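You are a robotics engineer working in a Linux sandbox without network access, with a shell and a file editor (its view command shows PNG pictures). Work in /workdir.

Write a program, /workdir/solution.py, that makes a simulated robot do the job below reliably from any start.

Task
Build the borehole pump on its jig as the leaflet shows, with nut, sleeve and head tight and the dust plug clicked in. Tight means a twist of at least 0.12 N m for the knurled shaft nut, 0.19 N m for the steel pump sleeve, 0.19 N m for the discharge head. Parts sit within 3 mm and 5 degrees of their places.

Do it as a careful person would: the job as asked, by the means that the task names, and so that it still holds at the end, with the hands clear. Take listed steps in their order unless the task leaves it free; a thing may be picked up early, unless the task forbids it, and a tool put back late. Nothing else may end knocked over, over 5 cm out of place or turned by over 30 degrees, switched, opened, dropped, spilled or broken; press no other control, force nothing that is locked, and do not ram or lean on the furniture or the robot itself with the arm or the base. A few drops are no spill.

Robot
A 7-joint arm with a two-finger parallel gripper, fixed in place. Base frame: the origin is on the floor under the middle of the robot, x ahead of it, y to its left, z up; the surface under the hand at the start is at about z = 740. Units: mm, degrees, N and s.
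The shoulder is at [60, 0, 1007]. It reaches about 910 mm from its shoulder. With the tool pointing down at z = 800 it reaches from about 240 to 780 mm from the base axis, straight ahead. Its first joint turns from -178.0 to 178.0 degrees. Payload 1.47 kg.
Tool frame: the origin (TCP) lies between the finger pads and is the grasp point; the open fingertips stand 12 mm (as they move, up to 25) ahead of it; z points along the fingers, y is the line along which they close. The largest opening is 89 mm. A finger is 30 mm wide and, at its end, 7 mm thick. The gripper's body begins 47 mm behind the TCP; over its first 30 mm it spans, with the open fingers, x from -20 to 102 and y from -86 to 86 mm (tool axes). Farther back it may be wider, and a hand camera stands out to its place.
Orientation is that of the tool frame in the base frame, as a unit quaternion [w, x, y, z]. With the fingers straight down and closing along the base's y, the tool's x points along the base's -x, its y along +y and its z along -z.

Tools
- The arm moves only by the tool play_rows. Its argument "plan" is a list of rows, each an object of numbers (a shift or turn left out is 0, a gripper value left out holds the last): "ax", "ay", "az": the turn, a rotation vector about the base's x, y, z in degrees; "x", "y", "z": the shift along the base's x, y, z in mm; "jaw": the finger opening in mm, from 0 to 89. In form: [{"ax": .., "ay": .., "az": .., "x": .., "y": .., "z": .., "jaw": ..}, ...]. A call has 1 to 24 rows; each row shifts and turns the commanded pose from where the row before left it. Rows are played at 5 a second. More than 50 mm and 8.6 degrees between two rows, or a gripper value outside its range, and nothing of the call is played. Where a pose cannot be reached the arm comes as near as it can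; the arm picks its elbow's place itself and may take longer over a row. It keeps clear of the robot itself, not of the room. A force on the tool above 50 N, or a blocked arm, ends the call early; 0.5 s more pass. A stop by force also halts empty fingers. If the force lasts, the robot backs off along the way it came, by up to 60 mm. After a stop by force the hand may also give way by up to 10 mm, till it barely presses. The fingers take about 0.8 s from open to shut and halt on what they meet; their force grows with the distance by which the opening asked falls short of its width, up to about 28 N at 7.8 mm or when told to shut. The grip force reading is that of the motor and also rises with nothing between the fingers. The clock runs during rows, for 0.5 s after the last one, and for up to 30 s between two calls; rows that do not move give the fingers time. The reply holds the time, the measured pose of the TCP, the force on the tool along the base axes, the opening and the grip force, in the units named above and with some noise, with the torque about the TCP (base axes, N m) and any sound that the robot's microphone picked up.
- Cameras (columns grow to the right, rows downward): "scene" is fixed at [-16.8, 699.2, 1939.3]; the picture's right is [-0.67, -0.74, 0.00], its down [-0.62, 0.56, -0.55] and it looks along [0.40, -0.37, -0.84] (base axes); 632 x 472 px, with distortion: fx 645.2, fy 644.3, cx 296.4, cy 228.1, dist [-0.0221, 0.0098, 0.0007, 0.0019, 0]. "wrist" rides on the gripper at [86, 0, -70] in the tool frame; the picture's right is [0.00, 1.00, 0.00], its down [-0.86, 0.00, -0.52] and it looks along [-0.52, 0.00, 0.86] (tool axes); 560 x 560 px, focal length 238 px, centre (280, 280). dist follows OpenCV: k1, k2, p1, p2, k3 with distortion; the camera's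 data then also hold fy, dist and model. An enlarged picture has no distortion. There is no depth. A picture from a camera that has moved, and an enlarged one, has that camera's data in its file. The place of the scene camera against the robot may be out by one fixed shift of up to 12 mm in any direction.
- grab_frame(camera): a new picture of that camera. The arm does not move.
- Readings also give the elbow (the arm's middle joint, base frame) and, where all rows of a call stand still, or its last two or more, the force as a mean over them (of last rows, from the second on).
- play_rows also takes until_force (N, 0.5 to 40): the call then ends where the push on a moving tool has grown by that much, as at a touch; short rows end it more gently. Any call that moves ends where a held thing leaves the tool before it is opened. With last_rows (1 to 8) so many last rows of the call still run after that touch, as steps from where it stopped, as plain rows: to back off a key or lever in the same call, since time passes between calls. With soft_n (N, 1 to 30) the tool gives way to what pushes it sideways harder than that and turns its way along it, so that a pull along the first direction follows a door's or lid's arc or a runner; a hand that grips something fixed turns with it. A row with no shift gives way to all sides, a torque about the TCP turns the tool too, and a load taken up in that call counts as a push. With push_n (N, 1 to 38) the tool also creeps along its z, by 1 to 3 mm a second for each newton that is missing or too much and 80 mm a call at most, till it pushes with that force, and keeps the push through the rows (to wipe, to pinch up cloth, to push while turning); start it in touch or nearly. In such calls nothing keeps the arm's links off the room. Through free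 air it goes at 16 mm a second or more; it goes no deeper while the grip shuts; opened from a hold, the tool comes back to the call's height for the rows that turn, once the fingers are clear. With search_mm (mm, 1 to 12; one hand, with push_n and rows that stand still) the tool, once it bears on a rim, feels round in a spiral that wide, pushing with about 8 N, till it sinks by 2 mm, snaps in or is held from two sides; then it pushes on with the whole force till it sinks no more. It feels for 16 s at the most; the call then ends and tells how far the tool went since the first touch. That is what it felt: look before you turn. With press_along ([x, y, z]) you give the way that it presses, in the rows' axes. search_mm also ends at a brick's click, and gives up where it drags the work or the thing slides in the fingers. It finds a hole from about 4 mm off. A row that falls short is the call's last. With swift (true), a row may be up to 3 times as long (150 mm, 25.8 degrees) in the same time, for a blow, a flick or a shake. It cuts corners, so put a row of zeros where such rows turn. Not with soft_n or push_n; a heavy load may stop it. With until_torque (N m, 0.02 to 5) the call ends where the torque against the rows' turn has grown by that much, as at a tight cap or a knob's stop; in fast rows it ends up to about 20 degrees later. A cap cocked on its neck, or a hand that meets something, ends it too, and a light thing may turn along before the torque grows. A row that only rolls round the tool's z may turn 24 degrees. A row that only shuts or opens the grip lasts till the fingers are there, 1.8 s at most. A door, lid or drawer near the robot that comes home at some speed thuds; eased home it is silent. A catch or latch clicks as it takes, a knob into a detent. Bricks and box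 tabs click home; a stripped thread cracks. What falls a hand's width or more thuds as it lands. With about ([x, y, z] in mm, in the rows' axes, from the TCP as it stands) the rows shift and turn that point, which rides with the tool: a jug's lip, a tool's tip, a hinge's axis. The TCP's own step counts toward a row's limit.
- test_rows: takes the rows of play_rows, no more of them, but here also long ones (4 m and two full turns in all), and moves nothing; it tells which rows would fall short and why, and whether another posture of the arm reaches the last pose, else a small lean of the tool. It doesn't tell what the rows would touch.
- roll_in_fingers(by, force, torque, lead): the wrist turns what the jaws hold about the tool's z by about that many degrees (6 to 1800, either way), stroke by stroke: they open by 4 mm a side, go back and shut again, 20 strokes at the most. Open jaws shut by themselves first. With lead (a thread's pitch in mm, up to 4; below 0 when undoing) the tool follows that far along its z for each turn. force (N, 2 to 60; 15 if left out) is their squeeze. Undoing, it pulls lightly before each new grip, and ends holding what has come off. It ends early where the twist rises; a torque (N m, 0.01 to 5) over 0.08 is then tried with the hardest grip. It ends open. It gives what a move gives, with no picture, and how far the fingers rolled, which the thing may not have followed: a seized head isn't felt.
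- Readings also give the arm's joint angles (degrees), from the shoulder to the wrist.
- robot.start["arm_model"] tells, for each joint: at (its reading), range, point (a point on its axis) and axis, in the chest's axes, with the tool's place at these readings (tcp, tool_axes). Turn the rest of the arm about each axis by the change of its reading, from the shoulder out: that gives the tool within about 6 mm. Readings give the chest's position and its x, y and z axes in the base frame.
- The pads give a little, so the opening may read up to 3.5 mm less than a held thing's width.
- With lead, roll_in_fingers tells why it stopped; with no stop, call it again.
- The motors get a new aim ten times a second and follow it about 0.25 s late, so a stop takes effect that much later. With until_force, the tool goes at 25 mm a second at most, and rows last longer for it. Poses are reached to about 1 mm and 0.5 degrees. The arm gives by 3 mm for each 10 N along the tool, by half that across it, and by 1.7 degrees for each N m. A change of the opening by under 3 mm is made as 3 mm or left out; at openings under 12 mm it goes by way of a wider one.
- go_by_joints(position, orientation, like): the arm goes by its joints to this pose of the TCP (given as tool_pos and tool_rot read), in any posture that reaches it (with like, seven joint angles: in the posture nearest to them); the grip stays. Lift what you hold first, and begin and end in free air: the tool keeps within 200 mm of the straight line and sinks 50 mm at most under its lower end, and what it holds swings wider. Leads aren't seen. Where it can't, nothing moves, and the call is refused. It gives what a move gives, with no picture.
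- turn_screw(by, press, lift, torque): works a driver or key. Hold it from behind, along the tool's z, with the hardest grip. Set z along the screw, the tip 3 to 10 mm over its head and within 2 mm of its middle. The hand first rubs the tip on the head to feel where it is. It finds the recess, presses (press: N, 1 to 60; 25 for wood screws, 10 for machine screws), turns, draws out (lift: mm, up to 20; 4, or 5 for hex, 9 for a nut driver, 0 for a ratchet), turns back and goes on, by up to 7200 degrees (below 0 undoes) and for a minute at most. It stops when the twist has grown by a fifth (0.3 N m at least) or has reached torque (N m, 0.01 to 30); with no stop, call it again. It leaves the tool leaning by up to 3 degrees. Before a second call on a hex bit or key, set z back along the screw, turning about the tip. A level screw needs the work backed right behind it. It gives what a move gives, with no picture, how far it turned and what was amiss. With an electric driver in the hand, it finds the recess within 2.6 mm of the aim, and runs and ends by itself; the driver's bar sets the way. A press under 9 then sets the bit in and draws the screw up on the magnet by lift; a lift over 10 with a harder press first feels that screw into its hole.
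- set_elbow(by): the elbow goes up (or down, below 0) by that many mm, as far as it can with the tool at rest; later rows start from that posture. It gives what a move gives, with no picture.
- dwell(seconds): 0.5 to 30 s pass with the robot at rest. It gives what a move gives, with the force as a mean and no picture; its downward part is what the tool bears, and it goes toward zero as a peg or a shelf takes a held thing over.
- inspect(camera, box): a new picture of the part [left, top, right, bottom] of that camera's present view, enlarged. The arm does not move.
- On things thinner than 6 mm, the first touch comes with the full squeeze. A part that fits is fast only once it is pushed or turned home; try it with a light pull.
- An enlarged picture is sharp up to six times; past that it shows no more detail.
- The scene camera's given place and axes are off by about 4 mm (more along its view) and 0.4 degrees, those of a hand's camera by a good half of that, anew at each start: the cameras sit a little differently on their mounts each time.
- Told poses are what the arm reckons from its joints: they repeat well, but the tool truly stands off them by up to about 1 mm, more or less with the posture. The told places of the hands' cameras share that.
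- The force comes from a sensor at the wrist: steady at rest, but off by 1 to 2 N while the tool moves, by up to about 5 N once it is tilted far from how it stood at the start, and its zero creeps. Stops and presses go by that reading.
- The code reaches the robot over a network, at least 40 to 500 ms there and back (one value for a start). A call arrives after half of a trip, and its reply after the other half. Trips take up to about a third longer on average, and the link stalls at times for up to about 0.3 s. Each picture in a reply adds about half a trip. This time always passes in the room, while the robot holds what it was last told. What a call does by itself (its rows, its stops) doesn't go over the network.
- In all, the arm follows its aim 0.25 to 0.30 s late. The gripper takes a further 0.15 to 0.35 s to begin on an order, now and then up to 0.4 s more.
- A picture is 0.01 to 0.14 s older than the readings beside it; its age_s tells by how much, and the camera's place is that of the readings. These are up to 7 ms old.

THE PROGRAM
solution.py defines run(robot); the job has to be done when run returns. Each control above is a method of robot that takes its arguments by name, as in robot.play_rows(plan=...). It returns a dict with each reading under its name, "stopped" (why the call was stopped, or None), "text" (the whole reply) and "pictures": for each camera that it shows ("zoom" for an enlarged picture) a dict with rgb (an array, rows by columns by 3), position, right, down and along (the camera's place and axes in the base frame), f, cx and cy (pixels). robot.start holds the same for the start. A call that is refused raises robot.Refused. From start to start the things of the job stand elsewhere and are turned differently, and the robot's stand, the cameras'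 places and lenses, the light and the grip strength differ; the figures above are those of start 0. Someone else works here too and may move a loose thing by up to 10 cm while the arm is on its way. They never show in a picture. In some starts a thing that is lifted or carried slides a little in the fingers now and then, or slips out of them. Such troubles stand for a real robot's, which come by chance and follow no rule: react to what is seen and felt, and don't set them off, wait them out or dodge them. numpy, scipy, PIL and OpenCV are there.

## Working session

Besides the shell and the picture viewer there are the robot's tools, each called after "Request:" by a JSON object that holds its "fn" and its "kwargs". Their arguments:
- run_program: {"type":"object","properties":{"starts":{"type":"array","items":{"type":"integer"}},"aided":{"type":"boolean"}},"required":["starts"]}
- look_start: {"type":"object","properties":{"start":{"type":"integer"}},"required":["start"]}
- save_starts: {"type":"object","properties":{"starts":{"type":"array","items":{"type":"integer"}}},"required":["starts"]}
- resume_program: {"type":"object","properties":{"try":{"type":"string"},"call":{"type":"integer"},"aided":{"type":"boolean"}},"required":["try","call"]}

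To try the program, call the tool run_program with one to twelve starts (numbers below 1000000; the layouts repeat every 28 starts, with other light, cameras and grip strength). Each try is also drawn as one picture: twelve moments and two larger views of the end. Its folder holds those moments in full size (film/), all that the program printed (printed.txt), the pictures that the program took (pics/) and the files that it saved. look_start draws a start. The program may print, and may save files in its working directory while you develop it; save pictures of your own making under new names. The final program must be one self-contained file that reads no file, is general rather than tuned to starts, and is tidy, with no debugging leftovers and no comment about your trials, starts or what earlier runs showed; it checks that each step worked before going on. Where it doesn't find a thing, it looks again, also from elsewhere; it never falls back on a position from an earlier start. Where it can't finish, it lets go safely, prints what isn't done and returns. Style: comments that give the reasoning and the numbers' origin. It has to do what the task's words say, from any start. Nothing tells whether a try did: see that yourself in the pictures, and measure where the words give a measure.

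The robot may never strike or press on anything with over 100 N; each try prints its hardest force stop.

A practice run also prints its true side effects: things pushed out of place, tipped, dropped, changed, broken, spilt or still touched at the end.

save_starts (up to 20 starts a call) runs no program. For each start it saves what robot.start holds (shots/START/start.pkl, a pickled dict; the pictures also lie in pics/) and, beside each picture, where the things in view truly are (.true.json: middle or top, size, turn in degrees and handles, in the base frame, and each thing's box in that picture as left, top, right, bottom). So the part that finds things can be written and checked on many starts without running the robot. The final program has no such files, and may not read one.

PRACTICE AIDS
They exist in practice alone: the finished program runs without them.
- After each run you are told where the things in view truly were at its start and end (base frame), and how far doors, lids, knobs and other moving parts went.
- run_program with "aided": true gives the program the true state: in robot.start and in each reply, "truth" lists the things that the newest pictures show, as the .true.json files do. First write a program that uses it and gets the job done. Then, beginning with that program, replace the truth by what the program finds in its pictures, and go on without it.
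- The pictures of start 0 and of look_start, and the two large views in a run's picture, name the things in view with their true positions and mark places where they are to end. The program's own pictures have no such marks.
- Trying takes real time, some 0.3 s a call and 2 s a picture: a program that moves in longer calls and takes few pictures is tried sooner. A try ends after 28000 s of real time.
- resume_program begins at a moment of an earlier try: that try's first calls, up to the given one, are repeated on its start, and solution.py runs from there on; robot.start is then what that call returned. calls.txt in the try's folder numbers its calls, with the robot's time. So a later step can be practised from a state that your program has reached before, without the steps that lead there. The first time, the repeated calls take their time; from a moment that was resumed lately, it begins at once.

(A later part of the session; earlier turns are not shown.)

```bash
cd /workdir/dev; wc -l *.py; cat mk.sh; cat m1_base.py
```

```text
    47 acc.py
    42 cal1.py
    36 cal2.py
    24 cam.py
    45 dbg.py
    18 e1.py
    28 e2.py
    30 e3.py
    10 e4.py
    20 e5.py
    24 e6.py
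     4 ed.py
   209 m1_base.py
   299 m2_vision.py
   168 m3_hand.py
   264 m4_find.py
   219 m5_plan.py
    43 m6_cal.py
   126 m6b_grip.py
   270 m7_job.py
   503 m8_pick.py
    39 meas.py
     6 off.py
    24 p1.py
    21 p2.py
     7 p3.py
    16 p4.py
    19 p5.py
    15 p6.py
     4 pa.py
    11 pr.py
    19 prof.py
    13 t1.py
    12 t10.py
    13 t11.py
     8 t12.py
    45 t2.py
    12 t3.py
     8 t4.py
    22 t5.py
    25 t6.py
    23 t7.py
    32 t8.py
    22 t9.py
    10 td.py
    13 tv.py
    64 xlib.py
  2932 total
#!/bin/bash
cd /workdir/dev; cat m1_base.py m2_vision.py m3_hand.py m4_find.py m5_plan.py m6_cal.py m6b_grip.py m7_job.py m8_pick.py "$@" > ../solution.py
import copy
import itertools
import math
import re
from contextlib import suppress
from dataclasses import dataclass, field, replace
from functools import lru_cache

import cv2
import numpy as np
from scipy.optimize import least_squares
from scipy.spatial.transform import Rotation

TABLE = 740.0
UP = np.array([0.0, 0.0, 1.0])


# --------------------------------------------------------------------------------------
# Small geometry
# --------------------------------------------------------------------------------------

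def vec(*values):
    return np.array(values, float)


def unit(v):
    return v / np.linalg.norm(v, axis=-1, keepdims=True)


def turn(rotvec):
    """Rotation matrix of a rotation vector in degrees."""
    return Rotation.from_rotvec(np.asarray(rotvec, float), degrees=True).as_matrix()


def rotvec(matrix):
    return Rotation.from_matrix(matrix).as_rotvec(degrees=True)


def turn_onto(a, b):
    """The shortest rotation that takes the direction a to the direction b."""
    cross = np.cross(a, b)
    size = np.linalg.norm(cross)
    return turn(cross / max(size, 1e-12) * math.degrees(math.atan2(size, np.dot(a, b))))


def wrap(angle, period=360.0):
    return (angle + period / 2) % period - period / 2


def level(heading):
    """Horizontal unit vector of a compass angle about the base's z."""
    return vec(math.cos(math.radians(heading)), math.sin(math.radians(heading)), 0)


def heading_of(v):
    return math.degrees(math.atan2(v[1], v[0]))


def lean_of(axis):
    """Angle of an axis against the vertical."""
    return math.degrees(math.atan2(math.hypot(axis[0], axis[1]), axis[2]))


def apart(a, b):
    """Level distance between points."""
    return np.linalg.norm((a - b)[..., :2], axis=-1)


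def ring(radius, height, count):
    angle = np.arange(count) * 2 * np.pi / count
    return np.column_stack([radius * np.cos(angle), radius * np.sin(angle), np.full(count, height)])


def hand_axes(heading, tilt):
    """Tool axes with the camera's side facing `heading` and the fingers swung from straight
    down towards that heading by `tilt`. The jaws always close horizontally."""
    return turn([0, 0, heading]) @ turn([0, -tilt, 0]) @ np.diag([1.0, -1.0, -1.0])


@dataclass
class Pose:
    """A frame: origin p and axes R (as columns) in its parent frame."""
    p: np.ndarray
    R: np.ndarray = field(default_factory=lambda: np.eye(3))

    def __mul__(self, other):
        return Pose(self.p + self.R @ other.p, self.R @ other.R)

    def inverse(self):
        return Pose(-self.R.T @ self.p, self.R.T)

    def apply(self, points):
        return np.asarray(points) @ self.R.T + self.p

    def shifted(self, by):
        return Pose(self.p + by, self.R)

    def spun_like(self, other):
        """The same origin and axis, with the spin about it that another pose has."""
        return Pose(self.p, turn_onto(other.axis, self.axis) @ other.R)

    @property
    def axis(self):
        return self.R[:, 2]


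# --------------------------------------------------------------------------------------
# The parts. Outlines are (radius, height) round the axis, measured in close-up pictures.
# --------------------------------------------------------------------------------------

SPIGOT = [(23.7, 0), (24.7, 1), (24.7, 4), (27, 4)]     # nests in the rim below
OUTLINE = {
    "screen": [(28, 0), (30, 0), (30, 18), (28, 18)],
    "bowl": [(10.5, 0), *SPIGOT, (27, 19), (25, 19), (25, 5), (10.5, 5)],
    "impeller": [(0, 0), (22, 0), (22, 7.5), (13, 7.5), (13, 2), (9.4, 2), (9.4, 24.2),
                 (8.7, 25), (0, 25)],
    "diffuser": [(10.5, 0), *SPIGOT, (27, 14), (25, 14), (25, 4), (10.5, 4)],
    "nut": [(4.25, 0), (10.9, 0), (10.9, 12), (4.25, 12)],
    "seat": [(13, 0), *SPIGOT, (27, 20.5), (25.7, 22.2), (16.1, 22.2), (16.1, 29), (10, 29),
             (8.9, 28), (8.9, 22), (13, 22)],
    "poppet": [(0, 0), (7.3, 0), (8.4, 1.2), (8.4, 7.7), (14, 7.7), (14, 11), (6, 11),
               (6, 23), (5, 24), (0, 24)],
    "sleeve": [(28, 0), (30, 0), (30, 134), (28, 134)],
    "head": [(21, 0), (26.3, 0), (27.5, 1), (27.5, 3.5), (30, 3.5), (30, 18.5),
             (27.3, 22.3), (21.5, 22.3), (21.5, 38.4), (14.1, 38.4), (14.1, 22), (21, 22)],
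    "plug": [(10, 0), (12.5, 0), (13.8, 1.5), (13.8, 6.7), (17, 6.7), (17, 15.3), (16, 16.3),
             (0, 16.3), (0, 6), (10, 6)],
    # The jig's brass body with its shaft, from the table up.
    "jig": [(0, 8), (30.1, 8), (30.1, 12), (22, 12), (22, 31), (27, 31), (27, 42), (25, 42),
            (25, 38.5), (6, 38.5), (6, 141.4), (4, 144), (4, 155.6), (3.1, 157), (0, 157)],
}
# Corners of an outline that are not round on the real part, and so give no circle to fit.
NOT_ROUND = {"head": [(21.5, 22.3), (21.5, 38.4)], "impeller": [(13, 2), (9.4, 2)],
             "jig": [(22, 12), (22, 31), (6, 38.5)]}
# Polygon edges: (corners, corner radius, height).
POLYGONS = {"impeller": [(6, 7.25, 25)], "jig": [(6, 6.93, 38.5)]}
RADIUS = {kind: max(r for r, _ in outline) for kind, outline in OUTLINE.items()}
HEIGHT = {kind: max(z for _, z in outline) for kind, outline in OUTLINE.items()}


SYMMETRIC = ("screen", "nut", "sleeve")     # these look alike from both ends
CELL = 0.1      # mm, raster of the cross-sections


def centre_of(kind):
    return HEIGHT[kind] / 2 * UP


def size_of(kind):
    """Radius of the ball round a part."""
    return math.hypot(RADIUS[kind], HEIGHT[kind] / 2)


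@lru_cache(maxsize=None)
def hull_points(kind):
    """Points all over a part's outside."""
    rings = [corner for corner in OUTLINE[kind] if corner[0] > 0.3 * RADIUS[kind]]
    rings += [(RADIUS[kind], height) for height in range(40, int(HEIGHT[kind]), 25)]
    return np.concatenate([ring(radius, height, 16) for radius, height in rings])


@lru_cache(maxsize=None)
def cross_section(kind):
    """The outline as a raster, shrunk a little so that its own edges count as outside."""
    mask = np.zeros((int(HEIGHT[kind] / CELL) + 5, int(RADIUS[kind] / CELL) + 5), np.uint8)
    cv2.fillPoly(mask, [np.round(np.array(OUTLINE[kind]) / CELL).astype(np.int32) + (0, 1)], 1)
    return cv2.erode(mask, np.ones((5, 5), np.uint8)) > 0


def axis_height(kind, lean, along):
    """How high a point on the axis is, when the part touches the table at this lean."""
    radius, height = np.array(OUTLINE[kind]).T
    lean = math.radians(lean)
    return np.max(radius * math.sin(lean) + (along - height) * math.cos(lean))


def resting(kind, place, heading, lean):
    """The pose of a part that touches the table, with its axis leaning towards `heading`."""
    axes = turn([0, 0, heading]) @ turn([0, lean, 0])
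    middle = vec(*place[:2], TABLE + axis_height(kind, lean, HEIGHT[kind] / 2))
    return Pose(middle - axes @ centre_of(kind), axes)


def flipped(kind, pose):
    """The pose of a part that fills the same place with its ends swapped."""
    return pose * Pose(HEIGHT[kind] * UP, turn([180, 0, 0]))


@lru_cache(maxsize=None)
def settled_leans(kind):
    """For each degree of lean, the lean at which the part comes to rest when it is let go:
    it topples for as long as that lowers its centre of mass."""
    mask = cross_section(kind)
    centre = CELL * np.average(np.arange(len(mask)), weights=mask @ np.arange(mask.shape[1]))
    heights = [axis_height(kind, lean, centre) for lean in range(181)]

    def settle(lean):
        lower = min((lean, max(lean - 1, 0), min(lean + 1, 180)), key=heights.__getitem__)
        return lean if lower == lean else settle(lower)

    return [settle(lean) for lean in range(181)]


def finger_tip(opening):
    """How far the fingertips stand ahead of the TCP. They swing on 55 mm links, which gives
    the stated 12 mm when open and 25 mm at most."""
    return math.sqrt(55 ** 2 - (opening / 2 - 9) ** 2) - 30.0
```

```bash
cd /workdir/dev; cat m3_hand.py
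```

```text
# --------------------------------------------------------------------------------------
# The arm and the hand
# --------------------------------------------------------------------------------------

SHOULDER = vec(60, 0, 1007)
STRAIGHT_DOWN = np.diag([1.0, -1.0, -1.0])
# A posture far from the end stops and the singular ones, and how far each joint may leave it.
EASY_POSTURE = vec(0, 10, 0, 95, 0, 70, 0)
EASY_SPREAD = vec(45, 60, 45, 50, 70, 50, 110)


def azimuth_of(point):
    return heading_of(point - SHOULDER)


class Arm:
    """The arm's links for a batch of joint angles, from the model that the robot gives."""

    def __init__(self, start):
        model = start["arm_model"]
        chest = Pose(vec(*start["chest position"]), np.array(start["chest axes"]).T)
        self.at, self.limits = np.array(model["at"]), np.array(model["range"])
        self.points = chest.apply(model["point"])
        self.axes = np.array(model["axis"]) @ chest.R.T
        self.tool = chest * Pose(vec(*model["tcp"]), np.array(model["tool_axes"]).T)

    def forward(self, joints):
        """Each joint's point and axis, the TCP and the tool's axes."""
        rotation, shift = np.tile(np.eye(3), (len(joints), 1, 1)), np.zeros((len(joints), 3))
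        points, axes = [], []
        for i in range(7):
            points.append(rotation @ self.points[i] + shift)
            axes.append(rotation @ self.axes[i])
            rotation = rotation @ turn(np.outer(joints[:, i] - self.at[i], self.axes[i]))
            shift = points[-1] - rotation @ self.points[i]
        return (np.stack(points, 1), np.stack(axes, 1), rotation @ self.tool.p + shift,
                rotation @ self.tool.R)

    def solve(self, poses):
        """Joint angles for each pose with the elbow up, and how awkward they are (inf if the
        pose is out of reach). Damped least squares that leans towards an easy posture."""
        positions, rotations = np.array([t.p for t in poses]), np.array([t.R for t in poses])
        easy = np.tile(EASY_POSTURE, (len(poses), 1))
        easy[:, 0] = [azimuth_of(t.p) for t in poses]
        joints = easy.copy()
        joints[:, 6] = [-orientation_terms(t)[2] for t in poses]
        spread = np.radians(EASY_SPREAD)
        for lean in np.r_[np.full(25, 0.3), np.zeros(6)]:
            points, axes, tcp, tool = self.forward(joints)
            # Lengths are divided by 300 mm, a link's length, to weigh like angles.
            miss = np.c_[(positions - tcp) / 300,
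                         np.radians(rotvec(rotations @ tool.transpose(0, 2, 1)))]
            columns = np.concatenate([np.cross(axes, tcp[:, None] - points) / 300, axes], 2)
            jacobian = columns.transpose(0, 2, 1) * spread
            step = lean * (easy - joints) / EASY_SPREAD
            rest = miss[..., None] - jacobian @ step[..., None]
            step += (jacobian.transpose(0, 2, 1) @ np.linalg.solve(
                jacobian @ jacobian.transpose(0, 2, 1) + 1e-3 * np.eye(6), rest))[..., 0]
            step /= np.maximum(1, 2 * np.abs(step).max(1, keepdims=True))
            joints = np.clip(joints + step * EASY_SPREAD, self.limits[:, 0] + 12, self.limits[:, 1] - 12)
        awkward = np.sum(((joints - easy) / EASY_SPREAD) ** 2, 1)
        return joints, np.where(np.abs(miss).max(1) < 0.003, awkward, np.inf)


def orientation_terms(pose):
    """A hand's orientation, seen from the shoulder, as a twist about the vertical and a swing
    off it. Blending these two never winds the wrist through its end stop."""
    local = turn([0, 0, -azimuth_of(pose.p)]) @ pose.R
    swing = turn_onto(-UP, local[:, 2])
    return np.r_[rotvec(swing)[:2], heading_of((swing.T @ local)[:, 0])]


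def blend(a, b, share):
    """A pose between a and b, on an arc round the shoulder."""
    def terms(pose):
        return np.r_[np.linalg.norm((pose.p - SHOULDER)[:2]), azimuth_of(pose.p), pose.p[2],
                     orientation_terms(pose)]
    radius, azimuth, height, *swing, twist = terms(a) + share * (terms(b) - terms(a))
    position = vec(*SHOULDER[:2], height) + radius * level(azimuth)
    return Pose(position, turn([0, 0, azimuth]) @ turn([*swing, 0]) @ turn([0, 0, twist]) @ STRAIGHT_DOWN)


def steps_between(a, b, stride):
    """Poses from a (left out) to b, at most `stride` mm and 8 degrees apart."""
    probes = [blend(a, b, share) for share in np.linspace(0, 1, 9)]
    longest = max(max(np.linalg.norm(q.p - p.p) / stride, np.linalg.norm(rotvec(q.R @ p.R.T)) / 8)
                  for p, q in zip(probes, probes[1:]))
    count = max(1, math.ceil(8 * longest - 1e-6))
    return [blend(a, b, (i + 1) / count) for i in range(count)]


class Hand:
    """Moves the tool by absolute poses and takes wrist pictures."""

    def __init__(self, robot):
        self.robot = robot
        self.mount = Pose(np.zeros(3))      # the camera's true frame in its told one
        self.datum = np.zeros(3)            # told places less true ones
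        self.read(robot.start)
        self.aim = self.pose

    def read(self, reply):
        w, x, y, z = reply["tool_rot"]
        self.pose = Pose(vec(*reply["tool_pos"]) - self.datum, Rotation.from_quat([x, y, z, w]).as_matrix())
        self.joints = vec(*reply["joint angles"])
        self.opening = reply["gripper_width"]
        self.force = vec(*reply["ft_force"])
        self.reply = reply
        if reply.get('heard') or (reply.get('stopped') and 'as much as was asked' not in reply['stopped']): print('  !!', reply['t'], reply.get('heard'), reply.get('stopped'), self.pose.p, self.opening)  # DBG
        return reply

    def shift_datum(self, error):
        self.datum = self.datum + error
        self.pose, self.aim = self.pose.shifted(-error), self.aim.shifted(-error)

    def play(self, poses, jaw=None, **options):
        """Play one row for each pose. Returns why the motion stopped early, or None."""
        for first in range(0, len(poses), 24):
            rows, aim = [], self.aim
            for pose in poses[first:first + 24]:
                # Rows are relative; summing them as they are sent keeps rounding from adding up.
                values = np.round(np.r_[pose.p - aim.p, rotvec(pose.R @ aim.R.T)], 1)
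                rows.append(dict(zip(("x", "y", "z", "ax", "ay", "az"), values.tolist())))
                aim = Pose(aim.p + values[:3], turn(values[3:]) @ aim.R)
            if jaw is not None:
                rows[0]["jaw"] = float(jaw)
            stopped = self.read(self.robot.play_rows(plan=rows, **options))["stopped"]
            self.aim = self.pose if stopped else aim
            if stopped:
                return stopped
        return None

    def move(self, *targets, stride=40, **options):
        poses = [self.aim]
        for target in targets:
            poses += steps_between(poses[-1], target, stride)
        return self.play(poses[1:], **options)

    def swing(self, target, joints):
        """Go to a pose by the joints, which also settles the elbow."""
        x, y, z, w = Rotation.from_matrix(target.R).as_quat().tolist()
        self.read(self.robot.go_by_joints(position=(target.p + self.datum).tolist(),
                                          orientation=[w, x, y, z], like=joints.tolist()))
        self.aim = self.pose if self.reply["stopped"] else target

    def set_jaws(self, opening):
        self.play([self.aim], jaw=min(max(opening, 0), 89))

    def pause(self):
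        self.read(self.robot.dwell(seconds=1))

    def steady_twist(self):
        """The twist about the vertical. Single readings jitter by up to 0.07 N m while the
        jaws grip the sleeve's thin wall, so it takes the mean of eight."""
        replies = [self.read(self.robot.dwell(seconds=0.5)) for _ in range(8)]
        return np.mean([reply["wrist_torque"][2] for reply in replies])

    def look(self, point, radius):
        """A wrist picture, enlarged to `radius` mm round a point."""
        x, y, depth = (self.pose * CAMERA * self.mount).inverse().apply(point)
        half = radius * WRIST_F * math.sqrt(x * x + y * y + depth * depth) / depth ** 2
        half = round(min(max(half, WRIST_SIZE / MAX_ZOOM / 2), WRIST_SIZE / 2))
        centre = np.clip(np.round(WRIST_SIZE / 2 + WRIST_F * vec(x, y) / depth), half, WRIST_SIZE - half)
        box = np.r_[centre - half, centre + half].astype(int).tolist()
        picture = self.robot.inspect(camera="wrist", box=box)["pictures"]["zoom"]
        return View(picture, self.datum, self.mount, self.opening)
```

```bash
cd /workdir/dev; cat m5_plan.py m6_cal.py m6b_grip.py
```

```text
# --------------------------------------------------------------------------------------
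# Keeping clear of things
# --------------------------------------------------------------------------------------

AMPLE = 40.0        # mm; more room than this is not told apart
CARRY = 45          # mm under a carried part: just over the tallest small one
ENTRY = 9           # mm under a part that is brought over the pump
BY_PUMP = 110       # mm from the pump's axis to where a part falls clear of the plate's corner
# Balls that enclose the arm's outline: along the tool's axis behind the TCP, and (back, aside)
# from the sixth joint, round which the forearm curves out to one side.
BALL = 50.0
WRIST_BALLS = (165, 205, 247)
FOREARM_BALLS = [(0, 35), (0, -45), (45, -50), (90, -40), (135, -15), (180, 0), (225, 0), (270, 0), (315, 0)]


@dataclass
class Block:
    """An obstacle: a column on a rectangle of half sizes `half`, widened by `rounding`.
    Fingers pass a `fitting` one by design, so only the rest of the hand has to avoid it."""
    foot: Pose
    top: float
    half: tuple = (0.0, 0.0)
    rounding: float = 0.0
    fitting: bool = False

    def distance(self, points):
        outside = np.abs((points - self.foot.p) @ self.foot.R[:, :2]) - self.half
        beside = np.linalg.norm(np.maximum(outside, 0), axis=1) + np.minimum(outside.max(1), 0) \
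            - self.rounding
        above = points[:, 2] - self.top
        return np.where((beside > 0) & (above > 0), np.hypot(beside, above), np.maximum(beside, above))


def block_of(thing):
    if thing.kind == "unknown":
        # Nothing here is taller than it is long.
        return Block(thing.pose, TABLE + min(thing.size[0], 62), np.divide(thing.size, 2))
    foot = Pose(vec(*thing.middle[:2], TABLE), turn([0, 0, heading_of(thing.pose.axis)]))
    hull = foot.inverse().apply(thing.hull())
    if thing.flat:
        return Block(foot, TABLE + hull[:, 2].max(), rounding=RADIUS[thing.kind])
    return Block(foot, TABLE + hull[:, 2].max(), np.abs(hull[:, :2]).max(0))


def blocks_of(scene, without=None, fitting=False):
    """Everything on the table as obstacles; `fitting` lets the fingers work on the pump."""
    blocks = [block_of(thing) for thing in scene.things if thing is not without]
    if scene.jig:
        blocks.append(Block(scene.jig, TABLE + PLATE[2], PLATE[:2]))
        blocks += [Block(scene.jig * Pose(vec(x, y, 0)), TABLE + BOLT_TOP, rounding=BOLT_RADIUS)
                   for x, y in BOLTS]
        blocks += [Block(scene.jig, top, rounding=radius, fitting=fitting)
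                   for radius, top in scene.pump_columns()]
    ends = scene.leaflet_foot()
    if ends is not None:
        # The leaflet is 270 mm high and leans back by 33 degrees; these steps enclose it.
        along = ends[1] - ends[0]
        edge = Pose(vec(*ends.mean(0), TABLE), turn([0, 0, heading_of(along) - 90]))
        back = np.sign(edge.R[:, 0] @ (edge.p - SHOULDER))
        for step in range(8):
            depth = 340 - 20 * step
            blocks.append(Block(edge * Pose(vec(back * (335 - depth / 2), 0, 0)), TABLE + 35 * (step + 1),
                                (depth / 2, np.linalg.norm(along) / 2 + 15)))
    return blocks


@lru_cache(maxsize=None)
def hand_points(opening):
    """Points on the hand's surface, the room each needs, and which belong to the fingers."""
    points, is_finger = [], []
    for index, (low, high) in enumerate(hand_boxes(opening)):
        spacing = 7 if index < 4 else 14
        grid = np.stack(np.meshgrid(*(np.linspace(a, b, math.ceil((b - a) / spacing) + 1)
                                      for a, b in zip(low, high))), -1).reshape(-1, 3)
        points.append(grid[np.any((grid == low) | (grid == high), axis=1)])
        is_finger += [index < 4] * len(points[-1])
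    # The fingers' shape is known to a millimetre or two, the rest of the hand less well.
    return np.concatenate(points), np.where(is_finger, 2.0, 6.0), np.array(is_finger)


def room_for(arm, joints, opening, blocks, load=None):
    """For each posture, the least spare room of the hand, the forearm and a held part."""
    links, axes, tcp, tool = arm.forward(joints)
    local, needed, is_finger = hand_points(round(opening))
    if load is not None:
        local, needed = np.r_[local, load], np.r_[needed, np.full(len(load), 2.0)]
        is_finger = np.r_[is_finger, np.ones(len(load), bool)]
    wrist = [tcp - tool[:, :, 2] * back for back in WRIST_BALLS]
    forearm = [links[:, 4] - axes[:, 4] * back + axes[:, 5] * aside for back, aside in FOREARM_BALLS]
    points = np.concatenate([local @ tool.transpose(0, 2, 1) + tcp[:, None], np.stack(wrist + forearm, 1)], 1)
    # The forearm gets more to spare, because the arm picks its own elbow while rows play.
    needed = np.r_[needed, [BALL + 10] * len(wrist), [BALL + 22] * len(forearm)]
    is_finger = np.r_[is_finger, [False] * len(wrist + forearm)]
    lowest = points[..., 2] - needed
    room = np.minimum(np.where(is_finger, lowest + 1, lowest) - TABLE + AMPLE * is_finger, AMPLE)
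    room[is_finger & (points[..., 2] < TABLE + 1.5)] = -1
    for block in blocks:
        reach = math.hypot(*block.half) + block.rounding + AMPLE + needed
        near = (lowest < block.top + AMPLE) & (np.abs(points[..., 0] - block.foot.p[0]) < reach) \
            & (np.abs(points[..., 1] - block.foot.p[1]) < reach) & ~(is_finger & block.fitting)
        room[near] = np.minimum(room[near], block.distance(points[near]) - needed[np.nonzero(near)[1]])
    return room.min(1)


def rate(arm, poses, opening, blocks, lift):
    """The cost of working at each pose, coming down from `lift` mm above; inf if it can't be."""
    joints, awkward = arm.solve(poses + [pose.shifted(lift * UP) for pose in poses])
    cost = np.maximum(awkward[:len(poses)], awkward[len(poses):])
    reached = np.isfinite(cost)
    if reached.any():
        room = room_for(arm, joints[:len(poses)][reached], opening, blocks)
        cost[reached] += np.where(room > 0, 12 * np.exp(-np.maximum(room, 0) / 5), np.inf)
    return cost


def cheapest(costs, count):
    """The indices of up to `count` finite costs, lowest first."""
    return [i for i in np.argsort(costs)[:count] if np.isfinite(costs[i])]


def route(arm, start, start_joints, goal, opening, blocks, load):
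    """A way from one pose to another: up, across in short swings of the joints, and down.

    Returns the poses at the height of travel with their joint angles, for the lowest height
    that leaves ample room, or None. Where the arm can't rise straight over a far pose, it
    leaves it on a ramp."""
    def raised(pose, height):
        if pose.p[2] >= height:
            return pose
        shifts = np.array([(-inward, aside, height - pose.p[2])
                           for inward in range(0, 200, 25) for aside in (0, 110, -110)])
        trials = [pose.shifted(shift) for shift in shifts @ turn([0, 0, -azimuth_of(pose.p)])]
        cost = arm.solve(trials)[1] + np.abs(shifts[:, :2]).sum(1) / 25
        for i in cheapest(cost, 10):
            # Obstacles are columns, so a plumb ramp is as free as its lower end; others are checked.
            if not shifts[i, :2].any():
                return trials[i]
            ramp, awkward = arm.solve([blend(pose, trials[i], share) for share in np.linspace(0.15, 0.9, 6)])
            if np.isfinite(awkward).all() and room_for(arm, ramp, opening, blocks, load).min() > 0:
                return trials[i]
        return None

    best, best_room = None, 5.0
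    for height in (900, 960, 1010, 1060, 1110, 1160):
        first, last = raised(start, height), raised(goal, height)
        if first is None or last is None:
            continue
        # Swings this short keep the tool well within the bounds that go_by_joints accepts.
        count = math.ceil(max(np.linalg.norm(last.p - first.p) / 420, 1e-9,
                              abs(orientation_terms(last)[2] - orientation_terms(first)[2]) / 110))
        stops = [blend(first, last, i / count) for i in range(count + 1)]
        joints, awkward = arm.solve(stops)
        if first is start:
            joints[0], awkward[0] = start_joints, 0
        if not np.isfinite(awkward).all():
            continue
        swings = np.concatenate([np.linspace(a, b, 12) for a, b in zip(joints, joints[1:])])
        room = room_for(arm, swings, opening, blocks, load).min()
        if room > best_room:
            best, best_room = (stops, joints), room
            if room > AMPLE - 5:
                break
    return best


def carry_terms(tool):
    """A hand's heading off the azimuth, the slope of its jaws and its tilt. Blending these
    keeps an upright part upright."""
    heading, slope, pitch = Rotation.from_matrix(tool.R @ STRAIGHT_DOWN).as_euler("ZXY", degrees=True)
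    return vec(wrap(heading - azimuth_of(tool.p)), slope, pitch)


def with_twist(costs, twists, tool):
    """Costs of goals, raised by how far the hand has to turn to get there from a pose."""
    return costs + np.abs(twists - carry_terms(tool)[0]) / 60


def carry_path(scene, start, goal, load, via, low):
    """Tool poses that carry a part by way of `via` with its underside `low` over the table.
    It only rises within BY_PUMP of the pump. Also returns the part's middles and undersides."""
    middle = (load.min(0) + load.max(0)) / 2
    a, b = start.apply(middle), goal.apply(middle)
    places = np.r_[np.linspace(a, via, 40), np.linspace(via, b, 40)]
    ends = [tool.apply(load)[:, 2].min() for tool in (start, goal)]
    high = max(scene.pump_top() + ENTRY, *ends)
    places[:, 2] = np.where(apart(places, scene.jig.p) < BY_PUMP, high, TABLE + low)
    places = np.r_[[vec(*a[:2], ends[0])], places, [vec(*b[:2], ends[1])]]
    run = np.r_[0, np.cumsum(np.linalg.norm(np.diff(places, axis=0), axis=1) + 1e-6)]
    first, last = carry_terms(start), carry_terms(goal)
    shares = np.linspace(0, 1, 2 + int(max(run[-1] / 20, np.abs(last - first).max() / 5)))[1:]
    places = np.column_stack([np.interp(shares * run[-1], run, column) for column in places.T])
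    tools = []
    for place, share in zip(places, shares):
        terms = first + share * (last - first) + (azimuth_of(place), 0, 0)
        axes = Rotation.from_euler("ZXY", terms, degrees=True).as_matrix() @ STRAIGHT_DOWN
        tools.append(Pose(place - vec(*(axes @ middle)[:2], (load @ axes[2]).min()), axes))
    return tools[:-1] + [goal], places


def low_route(arm, scene, start, goal, opening, load):
    """A way to carry a part, or None. A part may slip at any time, so it is kept low and over
    bare table, where a fall does no harm."""
    blocks = blocks_of(scene)
    across = np.cross(UP, goal.p - start.p + 1e-6)
    radius = np.ptp(load, axis=0).max() / 2
    paths = []
    for aside, low in itertools.product((0, 50, -50, 100, -100, 170, -170), (CARRY, 75, 110)):
        via = (start.p + goal.p) / 2 + aside * unit(across)
        tools, places = carry_path(scene, start, goal, load, via, low)
        over_things = np.min([block.distance(places * (1, 1, 0)) for block in blocks], axis=0) < radius
        paths.append((np.sum((1 + 2 * over_things) * (places[:, 2] - TABLE)), tools))
    for _, tools in sorted(paths, key=lambda path: path[0]):
        joints, awkward = arm.solve(tools)
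        if np.isfinite(awkward).all() and np.abs(np.diff(joints, axis=0)).max(initial=0) < 25 \
                and room_for(arm, joints, opening, blocks, load).min() > 3:
            return tools
    return None


# --------------------------------------------------------------------------------------
# Calibrating the wrist camera on the jig
# --------------------------------------------------------------------------------------

def match_jig(view, jig):
    """Model points of the jig with the picture's edge (pixel, normal, weight) for each."""
    edges = visible_edges(view, "jig", jig)
    _, points, tangents = edges
    pose, _ = slide_to_edges([edges], jig, np.eye(3)[:2], 5)
    # Any rigid change may be needed to lie on the picture; the bundle decides what it means.
    freedoms = freedoms_of(shifts=np.eye(3) * 2, turns=np.diag([0.5, 0.5, 1.0]))
    pose = refine([edges], pose, freedoms, float(points[:, 2].mean()))
    pixels, normals = edge_normals(view, pose.apply(points), tangents @ pose.R.T)
    found, weight = nearest_edges(*edge_strength(view, pixels, normals, 5), np.zeros(len(points)), 1.3)
    return points, pixels + normals * found[:, None], normals, weight


def jig_pose(terms):
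    return Pose(terms[:3], turn([0, 0, terms[3]]))


def adjust_bundle(views, matches, jig):
    """The camera mount and the jig's pose that explain all views best, and the error in mm."""
    def misfits(terms):
        mount, pose = mount_pose(terms[:6]), jig_pose(terms[6:])
        for view, (points, pixels, normals, weight) in zip(views, matches):
            view.camera = view.told * mount
            world = pose.apply(points)
            size = np.linalg.norm(world - view.camera.p, axis=1) / view.f
            yield np.sum((view.project(world) - pixels) * normals, 1) * size, weight / (weight.sum() + 20)

    def residuals(terms):
        # A view counts like a dozen independent edges good to 0.3 mm, the arm's own error.
        # The priors are the mount's stated errors and the table's height.
        priors = np.r_[terms[:3] / (2.5, 2.5, 5), terms[3:6] / 0.5, (terms[8] - TABLE) / 1.5]
        return np.concatenate([miss * np.sqrt(12 * share) / 0.3 for miss, share in misfits(terms)]
                              + [priors])

    terms = least_squares(residuals, np.r_[np.zeros(6), jig.p, heading_of(jig.R[:, 0])]).x
    errors = [math.sqrt(np.sum(miss ** 2 * share)) for miss, share in misfits(terms)]
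    return mount_pose(terms[:6]), jig_pose(terms[6:]), np.array(errors)


# --------------------------------------------------------------------------------------
# Grips
# --------------------------------------------------------------------------------------

# Width between the jaws, and how high over the part's foot the fingers' lowest corner stays:
# above the spigot, the flange or the vanes, so that it clears whatever the part nests in.
GRIPS = {"screen": (60, 6), "bowl": (54, 7), "impeller": (19, 13), "diffuser": (54, 5.5),
         "nut": (22, 3), "seat": (54, 8), "poppet": (12, 13.5), "sleeve": (60, 106),
         "head": (60, 6), "plug": (34, 8)}
APPROACH, RELEASE = 10, 8       # mm that the jaws open beyond the part's width
HOVER = 55                      # mm over a grip, enough to clear the tallest small part
# Tilts of the hand. Upright, its palm would land on the shaft, which sticks out up to 143 mm.
# Beyond -35 the camera would meet the table, and beyond 62 the hand's body would.
TILTS = (0, 20, 35, 47, 53, 58, 62)
ALL_TILTS = (-35, -20, *TILTS)


@dataclass
class Grip:
    """A way to take a part. Grips of one style hold it alike, but for its spin."""
    kind: str
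    style: tuple
    part: Pose
    tool: Pose
    width: float

    @property
    def in_hand(self):
        return self.tool.inverse() * self.part

    def tool_for(self, target):
        """The tool's pose that puts the part at a target."""
        return target * self.in_hand.inverse()


def spun(pose, pitch=10):
    """A pose at all turns about its own axis."""
    return [Pose(pose.p, pose.R @ turn([0, 0, spin])) for spin in range(0, 360, pitch)]


def tool_on_top(kind, heading, tilt):
    """The tool's pose for gripping a part that stands at the origin. A tilted hand holds it
    with the pads' lower corner, so that the fingers stay off the table."""
    width, low = GRIPS[kind]
    axes, tip = hand_axes(heading, tilt), finger_tip(width)
    anchor = axes @ vec(-np.clip(tilt / 3, -9, 9), 0, tip - 6)
    corner = axes @ vec(-15 * np.sign(tilt), 0, tip)
    return Pose(vec(-anchor[0], -anchor[1], low - corner[2]), axes)


def grips_on_top(thing, tilts):
    """Grips with which a part can be stood upright. The hand comes straight down, so on a
    leaning part only those with nearly level jaws will do."""
    frame = Pose(thing.pose.p, turn_onto(UP, thing.pose.axis))
    first = heading_of(thing.pose.axis)
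    grips = [Grip(thing.kind, (tilt,), thing.pose, frame * tool_on_top(thing.kind, first + heading, tilt),
                  GRIPS[thing.kind][0]) for tilt in tilts for heading in range(0, 360, 10)]
    return [grip for grip in grips if abs(grip.tool.R[2, 1]) < 0.11 and thing.lean < 100]


def tool_across(roll, tilt):
    """The tool's pose for gripping the sleeve at the origin round its middle. The fingertips
    pass its axis by 10 mm, or by less when the hand is rolled and one finger is lower."""
    axes = hand_axes(roll, tilt)
    anchor = axes @ vec(0, 0, finger_tip(GRIPS["sleeve"][0]) - 10 + abs(roll) / 6)
    return Pose(centre_of("sleeve") - anchor, axes)


def grips_across(thing, either_end):
    """Grips round the sleeve's middle. A lying one is taken so that its axis can be stood up;
    with `either_end`, also so that its other end comes up. Tilted under 60 degrees from that
    axis, the palm would meet the sleeve's end."""
    if thing.flat:
        poses, rolls = spun(resting("sleeve", thing.middle, 0, 0)), [0]
    else:
        poses, rolls = [], range(-30, 31, 10)
        for axis in (thing.pose.axis, -thing.pose.axis)[:1 + either_end]:
            axes = turn([0, 0, heading_of(axis)]) @ turn([0, lean_of(axis), 0])
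            poses.append(Pose(thing.middle - axes @ centre_of("sleeve"), axes))
    return [Grip("sleeve", (roll, tilt), pose, pose * tool_across(roll, tilt), GRIPS["sleeve"][0])
            for pose in poses for roll in rolls for tilt in (60, 70, 80, 90)]


def over_table(tool, opening):
    """The hand's spare height over the table."""
    points, needed, _ = hand_points(round(opening))
    return np.min(tool.apply(points)[:, 2] - needed) - TABLE


def grips_on_rim(thing, lean, gap):
    """Grips across a fallen part's widest ring with which it can be let go at a smaller lean,
    `gap` over the table. The pads' best spot depends on the tilts; the roomiest few are kept."""
    kind, width = thing.kind, 2 * RADIUS[thing.kind]
    band = [height for radius, height in OUTLINE[kind] if radius == RADIUS[kind]]

    def pose_towards(heading):
        axes = turn([0, 0, heading]) @ turn([0, 180 if thing.flat else thing.lean, 0])
        return Pose(thing.middle - axes @ centre_of(kind), axes)

    pose, styles = pose_towards(0), []
    for style in itertools.product((0, 180), range(-35, 63, 7), (-9, -4.5, 0, 4.5, 9),
                                   np.linspace(min(band), max(band), 3)):
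        side, tilt, across, along = style
        axes = hand_axes(side, tilt)
        tool = Pose(pose.apply(along * UP) - axes @ vec(across, 0, finger_tip(width) - 5), axes)
        local = pose.inverse() * tool
        spare = min(over_table(tool, width + APPROACH), over_table(tool, width),
                    over_table(resting(kind, pose.p, 0, lean) * local, width) + gap)
        if spare > 0.3:
            styles.append((min(spare, 4) - abs(along - np.mean(band)) / 4 - abs(across) / 20, style, local))
    headings = range(0, 360, 15) if thing.flat else [heading_of(thing.pose.axis)]
    styles.sort(key=lambda entry: -entry[0])
    best = [entry for side in (0, 180) for entry in [e for e in styles if e[1][0] == side][:4]]
    return [Grip(kind, style, pose, pose * local, width)
            for _, style, local in best for pose in map(pose_towards, headings)]


def righting_leans(thing):
    """Leans at which to let a fallen part go so that it settles nearer to upright, best first.
    Each is 8 degrees clear of where the part would topple the other way."""
    settled = settled_leans(thing.kind)
    leans = [lean for lean in sorted({*range(0, 170, 10), *settled})
             if settled[min(lean + 8, 180)] < thing.lean - 15 or lean == settled[lean] < thing.lean - 15]
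    return sorted(leans, key=lambda lean: (settled[lean], abs(lean - settled[lean])))
```

```bash
cd /workdir/dev; cat m7_job.py
```

```text
# --------------------------------------------------------------------------------------
# The job
# --------------------------------------------------------------------------------------

class Trouble(Exception):
    """A step went wrong, in a way that another attempt may mend."""


# Where the camera hovers to survey the table: (distance from the shoulder, azimuth).
SURVEY = [(560, 0), (560, 22), (560, -22), (560, -48), (360, -45), (360, 0), (360, 45), (560, 48),
          (800, 48), (800, 28), (800, 8), (800, -10), (800, -28), (800, -46)]
# Views of the jig for calibration: (heading off the azimuth, tilt, TCP height over the shaft).
JIG_VIEWS = [(0, 20, 150), (100, 25, 90), (-100, 25, 90), (-120, 0, 45), (0, 0, 45), (120, 0, 45),
             (100, 47, 50), (50, 47, 50), (-50, 47, 50), (-100, 47, 50)]

SEEN = 0.3          # edge score; a part fits at 0.4 to 0.7, a wrong place stays near 0.15
WIDTH_ERROR = 4.0   # mm; the pads give, so that the opening may read 3.5 mm short
HOME_ERROR = 2.3    # mm; measuring is good to about 1.5, and a spigot on a rim is 4 too high


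@dataclass(frozen=True)
class Step:
    """One part of the leaflet. Heights are those of its foot over the table: `foot` at home,
    `touch` where it first bears on a thread or a snap. A thread has a `lead` and a `torque`."""
    kind: str
    foot: float
    touch: float = None
    lead: float = 0.0
    torque: float = 0.0

    @property
    def bearing(self):
        return self.touch or self.foot

    @property
    def slack(self):
        """How far off its height the part may be measured. Those without a spigot have no rim
        to land on just above their place, and so need no fine limit."""
        return HOME_ERROR + (self.kind in ("screen", "impeller", "poppet"))


STEPS = [Step("screen", 14),
         *[Step(kind, foot + 25 * stage) for stage in range(4)
           for kind, foot in (("bowl", 40), ("impeller", 45), ("diffuser", 55))],
         Step("nut", 145, 152.8, 1.25, 0.12), Step("seat", 140), Step("poppet", 161),
         Step("sleeve", 32.5, 37.2, 1.5, 0.19), Step("head", 162.5, 165.5, 1.5, 0.19),
         Step("plug", 194.7, 196)]


# Where a part that landed on a rim is tried next: (shift, spin). The fits leave about 1 mm.
PROBES = [(np.zeros(3), 0)] * 2 + [(1.4 * level(heading), spin)
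                                   for heading, spin in zip(range(0, 360, 60), (4, -4, 8, -8, 4, -4))]
ATTEMPTS = 12


class Builder:
    def __init__(self, robot):
        self.robot = robot
        self.arm, self.hand, self.scene = Arm(robot.start), Hand(robot), Scene()
        self.held = None        # the grip on the part in the fingers
        self.missing = None     # a thing that fell or is not as mapped, at its last known pose
        self.clicked = False    # whether the plug was heard to snap in

    # Moving about

    def load_points(self):
        return self.held.in_hand.apply(hull_points(self.held.kind)) if self.held else None

    def held_pose(self):
        return self.hand.pose * self.held.in_hand

    def abandon(self):
        """Open the jaws where they are. The part counts as missing until it is seen again."""
        self.missing = Thing(self.held.kind, self.held_pose())
        self.release(0)

    def check_grip(self):
        """The jaws are told to shut, so they close in as soon as the part has left them."""
        if self.held and self.hand.reply["stopped"]:
            self.hand.pause()
        if self.held and self.hand.opening < self.held.width - WIDTH_ERROR:
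            self.abandon()
            raise Trouble(f"the {self.missing.kind} slipped out of the fingers")

    def after_motion(self):
        """In free air a stop means that something was met or lost."""
        stopped = self.hand.reply["stopped"]
        self.check_grip()
        if stopped:
            raise Trouble(f"the move ended early: {stopped}")

    def move(self, *targets, **options):
        self.hand.move(*targets, **options)
        self.after_motion()

    def way_to(self, goal):
        return route(self.arm, self.hand.aim, self.hand.joints, goal, self.hand.opening,
                     blocks_of(self.scene), self.load_points())

    def travel(self, goal):
        way = self.way_to(goal)
        if way is None:
            raise Trouble("there is no free way")
        stops, joints = way
        if np.linalg.norm(stops[0].p - self.hand.aim.p) > 1:
            self.move(stops[0])
        for stop, posture in zip(stops[1:], joints[1:]):
            try:
                self.hand.swing(stop, posture)
            except self.robot.Refused:
                self.hand.move(stop)
            self.after_motion()
        if np.linalg.norm(goal.p - self.hand.aim.p) > 1:
            self.move(goal)

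    def carry(self, goals):
        """Carry the held part to the first of some tool poses that it can get to, low over the
        table if that can be; returns the index of that pose, or None."""
        for index, goal in enumerate(goals):
            tools = low_route(self.arm, self.scene, self.hand.aim, goal, self.hand.opening, self.load_points())
            if tools:
                self.move(*tools)
                print('  carry', index, len(tools), (self.hand.joints - self.arm.solve([goal])[0][0]).round())  # DBG
                return index
        for index, goal in enumerate(goals):
            if self.way_to(goal):
                print('  HIGH CARRY')  # DBG
                self.travel(goal)
                return index
        return None

    # Looking

    def look_down(self, point, height=410):
        """A picture of half a metre of table from straight above, or as nearly as the arm reaches.
        The hand tilts by 15 degrees only, so that its fingers stay at the picture's rim."""
        azimuth = azimuth_of(point)
        radius = np.clip(np.linalg.norm((point - SHOULDER)[:2]), 340, 750)
        axes = hand_axes(azimuth, 15)
        camera = vec(*SHOULDER[:2], TABLE + height) + radius * level(azimuth)
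        self.travel(Pose(camera - axes @ CAMERA.p, axes))
        return self.hand.look(vec(*point[:2], TABLE), 0.6 * height)

    def survey_points(self):
        return [SHOULDER + radius * level(azimuth) for radius, azimuth in SURVEY]

    def find_jig(self):
        for height in (410, 470):
            for point in self.survey_points():
                self.scene.find_jig(self.look_down(point, height))
                if self.scene.jig:
                    return
        raise Trouble("the jig was not found")

    def calibrate(self):
        """The camera sits millimetres off its told place, more than the fits allow. Views of
        the jig from all round and from near and far give both its true mount and the jig."""
        views, matches = [], []
        for heading, tilt, height in JIG_VIEWS:
            jig = self.scene.jig
            tip = jig.p + HEIGHT["jig"] * UP
            self.travel(Pose(tip + height * UP, hand_axes(azimuth_of(tip) + heading, tilt)))
            for point, radius in ((jig.p + 20 * UP, 75), (tip - 8 * UP, 20))[:1 if height > 60 else 2]:
                views.append(self.hand.look(point, radius))
                matches.append(match_jig(views[-1], self.scene.jig))
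                self.hand.mount, self.scene.jig, _ = adjust_bundle(views, matches, self.scene.jig)
        matches = [match_jig(view, self.scene.jig) for view in views]
        self.hand.mount, self.scene.jig, errors = adjust_bundle(views, matches, self.scene.jig)
        print('cal', self.hand.mount.p, rotvec(self.hand.mount.R), self.scene.jig.p, heading_of(self.scene.jig.R[:, 0]), errors)  # DBG
        # The jig stands on the table, so its height shows how far the arm's own heights are
        # off. From above they read half a millimetre lower than with the hand down at work.
        error = (self.scene.jig.p[2] + 0.5 - TABLE) * UP
        self.hand.shift_datum(error)
        self.scene.jig = self.scene.jig.shifted(-error)

    def survey(self):
        for point in [self.scene.jig.p] + self.survey_points()[1:]:
            self.scene.update(self.look_down(point))

    def viewpoints(self, point):
        """Hand poses that see a point from above and from two sides, past the pump. At these
        tilts the camera looks straight down on it, or 35 degrees off that."""
        blocks, sides = blocks_of(self.scene), []
        for tilts in ((24,), (-10, 58), (-10, 58)):
            tools = [Pose(point, hand_axes(heading, tilt)) * Pose(-back * UP)
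                     for back in (120, 170, 220) for tilt in tilts for heading in range(0, 360, 30)]
            rays = np.array([tool.apply(CAMERA.p) - point for tool in tools])
            cost = rate(self.arm, tools, 89, blocks, 0) + np.linalg.norm(rays, axis=1) / 40
            cost += [6 * any(np.any(block.distance(np.linspace(point, point + ray, 12)[1:]) < 10)
                             for block in blocks) for ray in rays]
            for side in sides[1:]:
                cost += 10 * np.maximum(unit(rays[:, :2]) @ unit(side[:2]), 0)
            for i in cheapest(cost, 8):
                if self.way_to(tools[i]):
                    sides.append(rays[i])
                    yield tools[i]
                    break

    def examine(self, kind, point, radius, groups, span):
        """The poses that fit a part near a point, seen from three sides, best first."""
        self.hand.set_jaws(89)
        views = []
        for tool in self.viewpoints(point):
            self.travel(tool)
            views.append(self.hand.look(point, radius))
        fits = fit_freely(views, kind, groups, span, self.scene.hiders()) if views else []
        for view in views if fits else (): dbg(view, kind, fits[0][0], 'examine', point, [(round(s, 2), round(lean_of(p.axis))) for p, s in fits[:6]], fits[0][0].p)  # DBG
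        return [pose for pose, score in fits if score > SEEN]

    def examine_table(self, kind, place, top):
        """Map a part that may have fallen: at rest on any side, or propped on something. If its
        ends look alike, the one that points more like `top` is taken for its upper end."""
        most = 90 if kind in SYMMETRIC else 180
        rests = {lean for lean in (90, *settled_leans(kind)) if lean <= most}
        groups = [[resting(kind, place, heading, lean) for heading in np.linspace(
            0, 360, math.ceil(30 * math.sin(math.radians(lean)) + 1e-6), endpoint=False)]
            for lean in rests | {lean for lean in (12, 25, 155, 168) if lean < most}]
        for pose in self.examine(kind, vec(*place[:2], TABLE + 15), size_of(kind) + 35, groups, 20):
            thing = Thing(kind, flipped(kind, pose) if most < 180 and pose.axis @ top < 0 else pose, CERTAIN)
            rest = min((*rests, 180), key=lambda lean: abs(lean - thing.lean))
            over = thing.hull()[:, 2].min() - TABLE
            if abs(rest - thing.lean) < 3 and over < 2.5:
                # A part at rest is known better from its shape than from the pictures.
                exact = resting(kind, thing.middle, heading_of(thing.pose.axis), rest)
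                thing.pose = exact.spun_like(thing.pose)
            if -3 < over < 30:
                self.scene.things = [other for other in self.scene.things
                                     if other.score > 0 or apart(other.middle, place) > 15]
                self.scene.add(thing)
                return

    def examine_pump(self, step):
        """Map a part that is on the pump: at home, or stuck higher up, perhaps cocked."""
        kind, home = step.kind, self.place_for(step.foot)
        span = max(self.scene.pump_top() - home.p[2], 0)
        leans = [np.eye(3)] + [turn(15 * level(heading)) for heading in range(0, 360, 45)]
        groups = [[Pose(home.p + height * UP, lean) for lean in leans] for height in np.arange(0, span + 12, 12)]
        point = home.p + centre_of(kind) + span / 2 * UP
        for pose in self.examine(kind, point, size_of(kind) + span / 2 + 15, groups, 6):
            if pose.p[2] > home.p[2] - HOME_ERROR and self.scene.on_pump(pose.p):
                self.scene.add(Thing(kind, pose, CERTAIN))
                return

    def search(self, lost):
        """Look for a part round its last place, on the pump, then all over the table."""
        kind, near, steps = lost.kind, lost.middle, STEPS[len(self.scene.fitted):]
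        around = [near] + [near + 170 * level(heading) for heading in range(0, 360, 90)]
        views = [(point, 410) for point in around] \
            + [(point + shift, height) for shift, height in ((vec(-40, 70, 0), 450), (vec(30, -60, 0), 370))
               for point in self.survey_points()]

        def all_found():
            return len(self.scene.of_kind(kind)) >= sum(step.kind == kind for step in steps)

        examined = []
        for point, height in views:
            patches = self.scene.update(self.look_down(point, height))
            print('  patches', [(p[:2], l) for p, l in patches])  # DBG
            for place, looks in patches:
                # A fall changes a part's outline from above, but not its colour.
                if oddness(kind, looks)[3:].sum() < 16 and all(apart(place, old) > 15 for old in examined):
                    examined.append(place)
                    self.examine_table(kind, place, lost.pose.axis)
            if point is near and not all_found() and kind == steps[0].kind \
                    and apart(near, self.scene.jig.p) < BY_PUMP:
                self.examine_pump(steps[0])
            if all_found():
                return
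        raise Trouble(f"a {kind} is not to be found")
```

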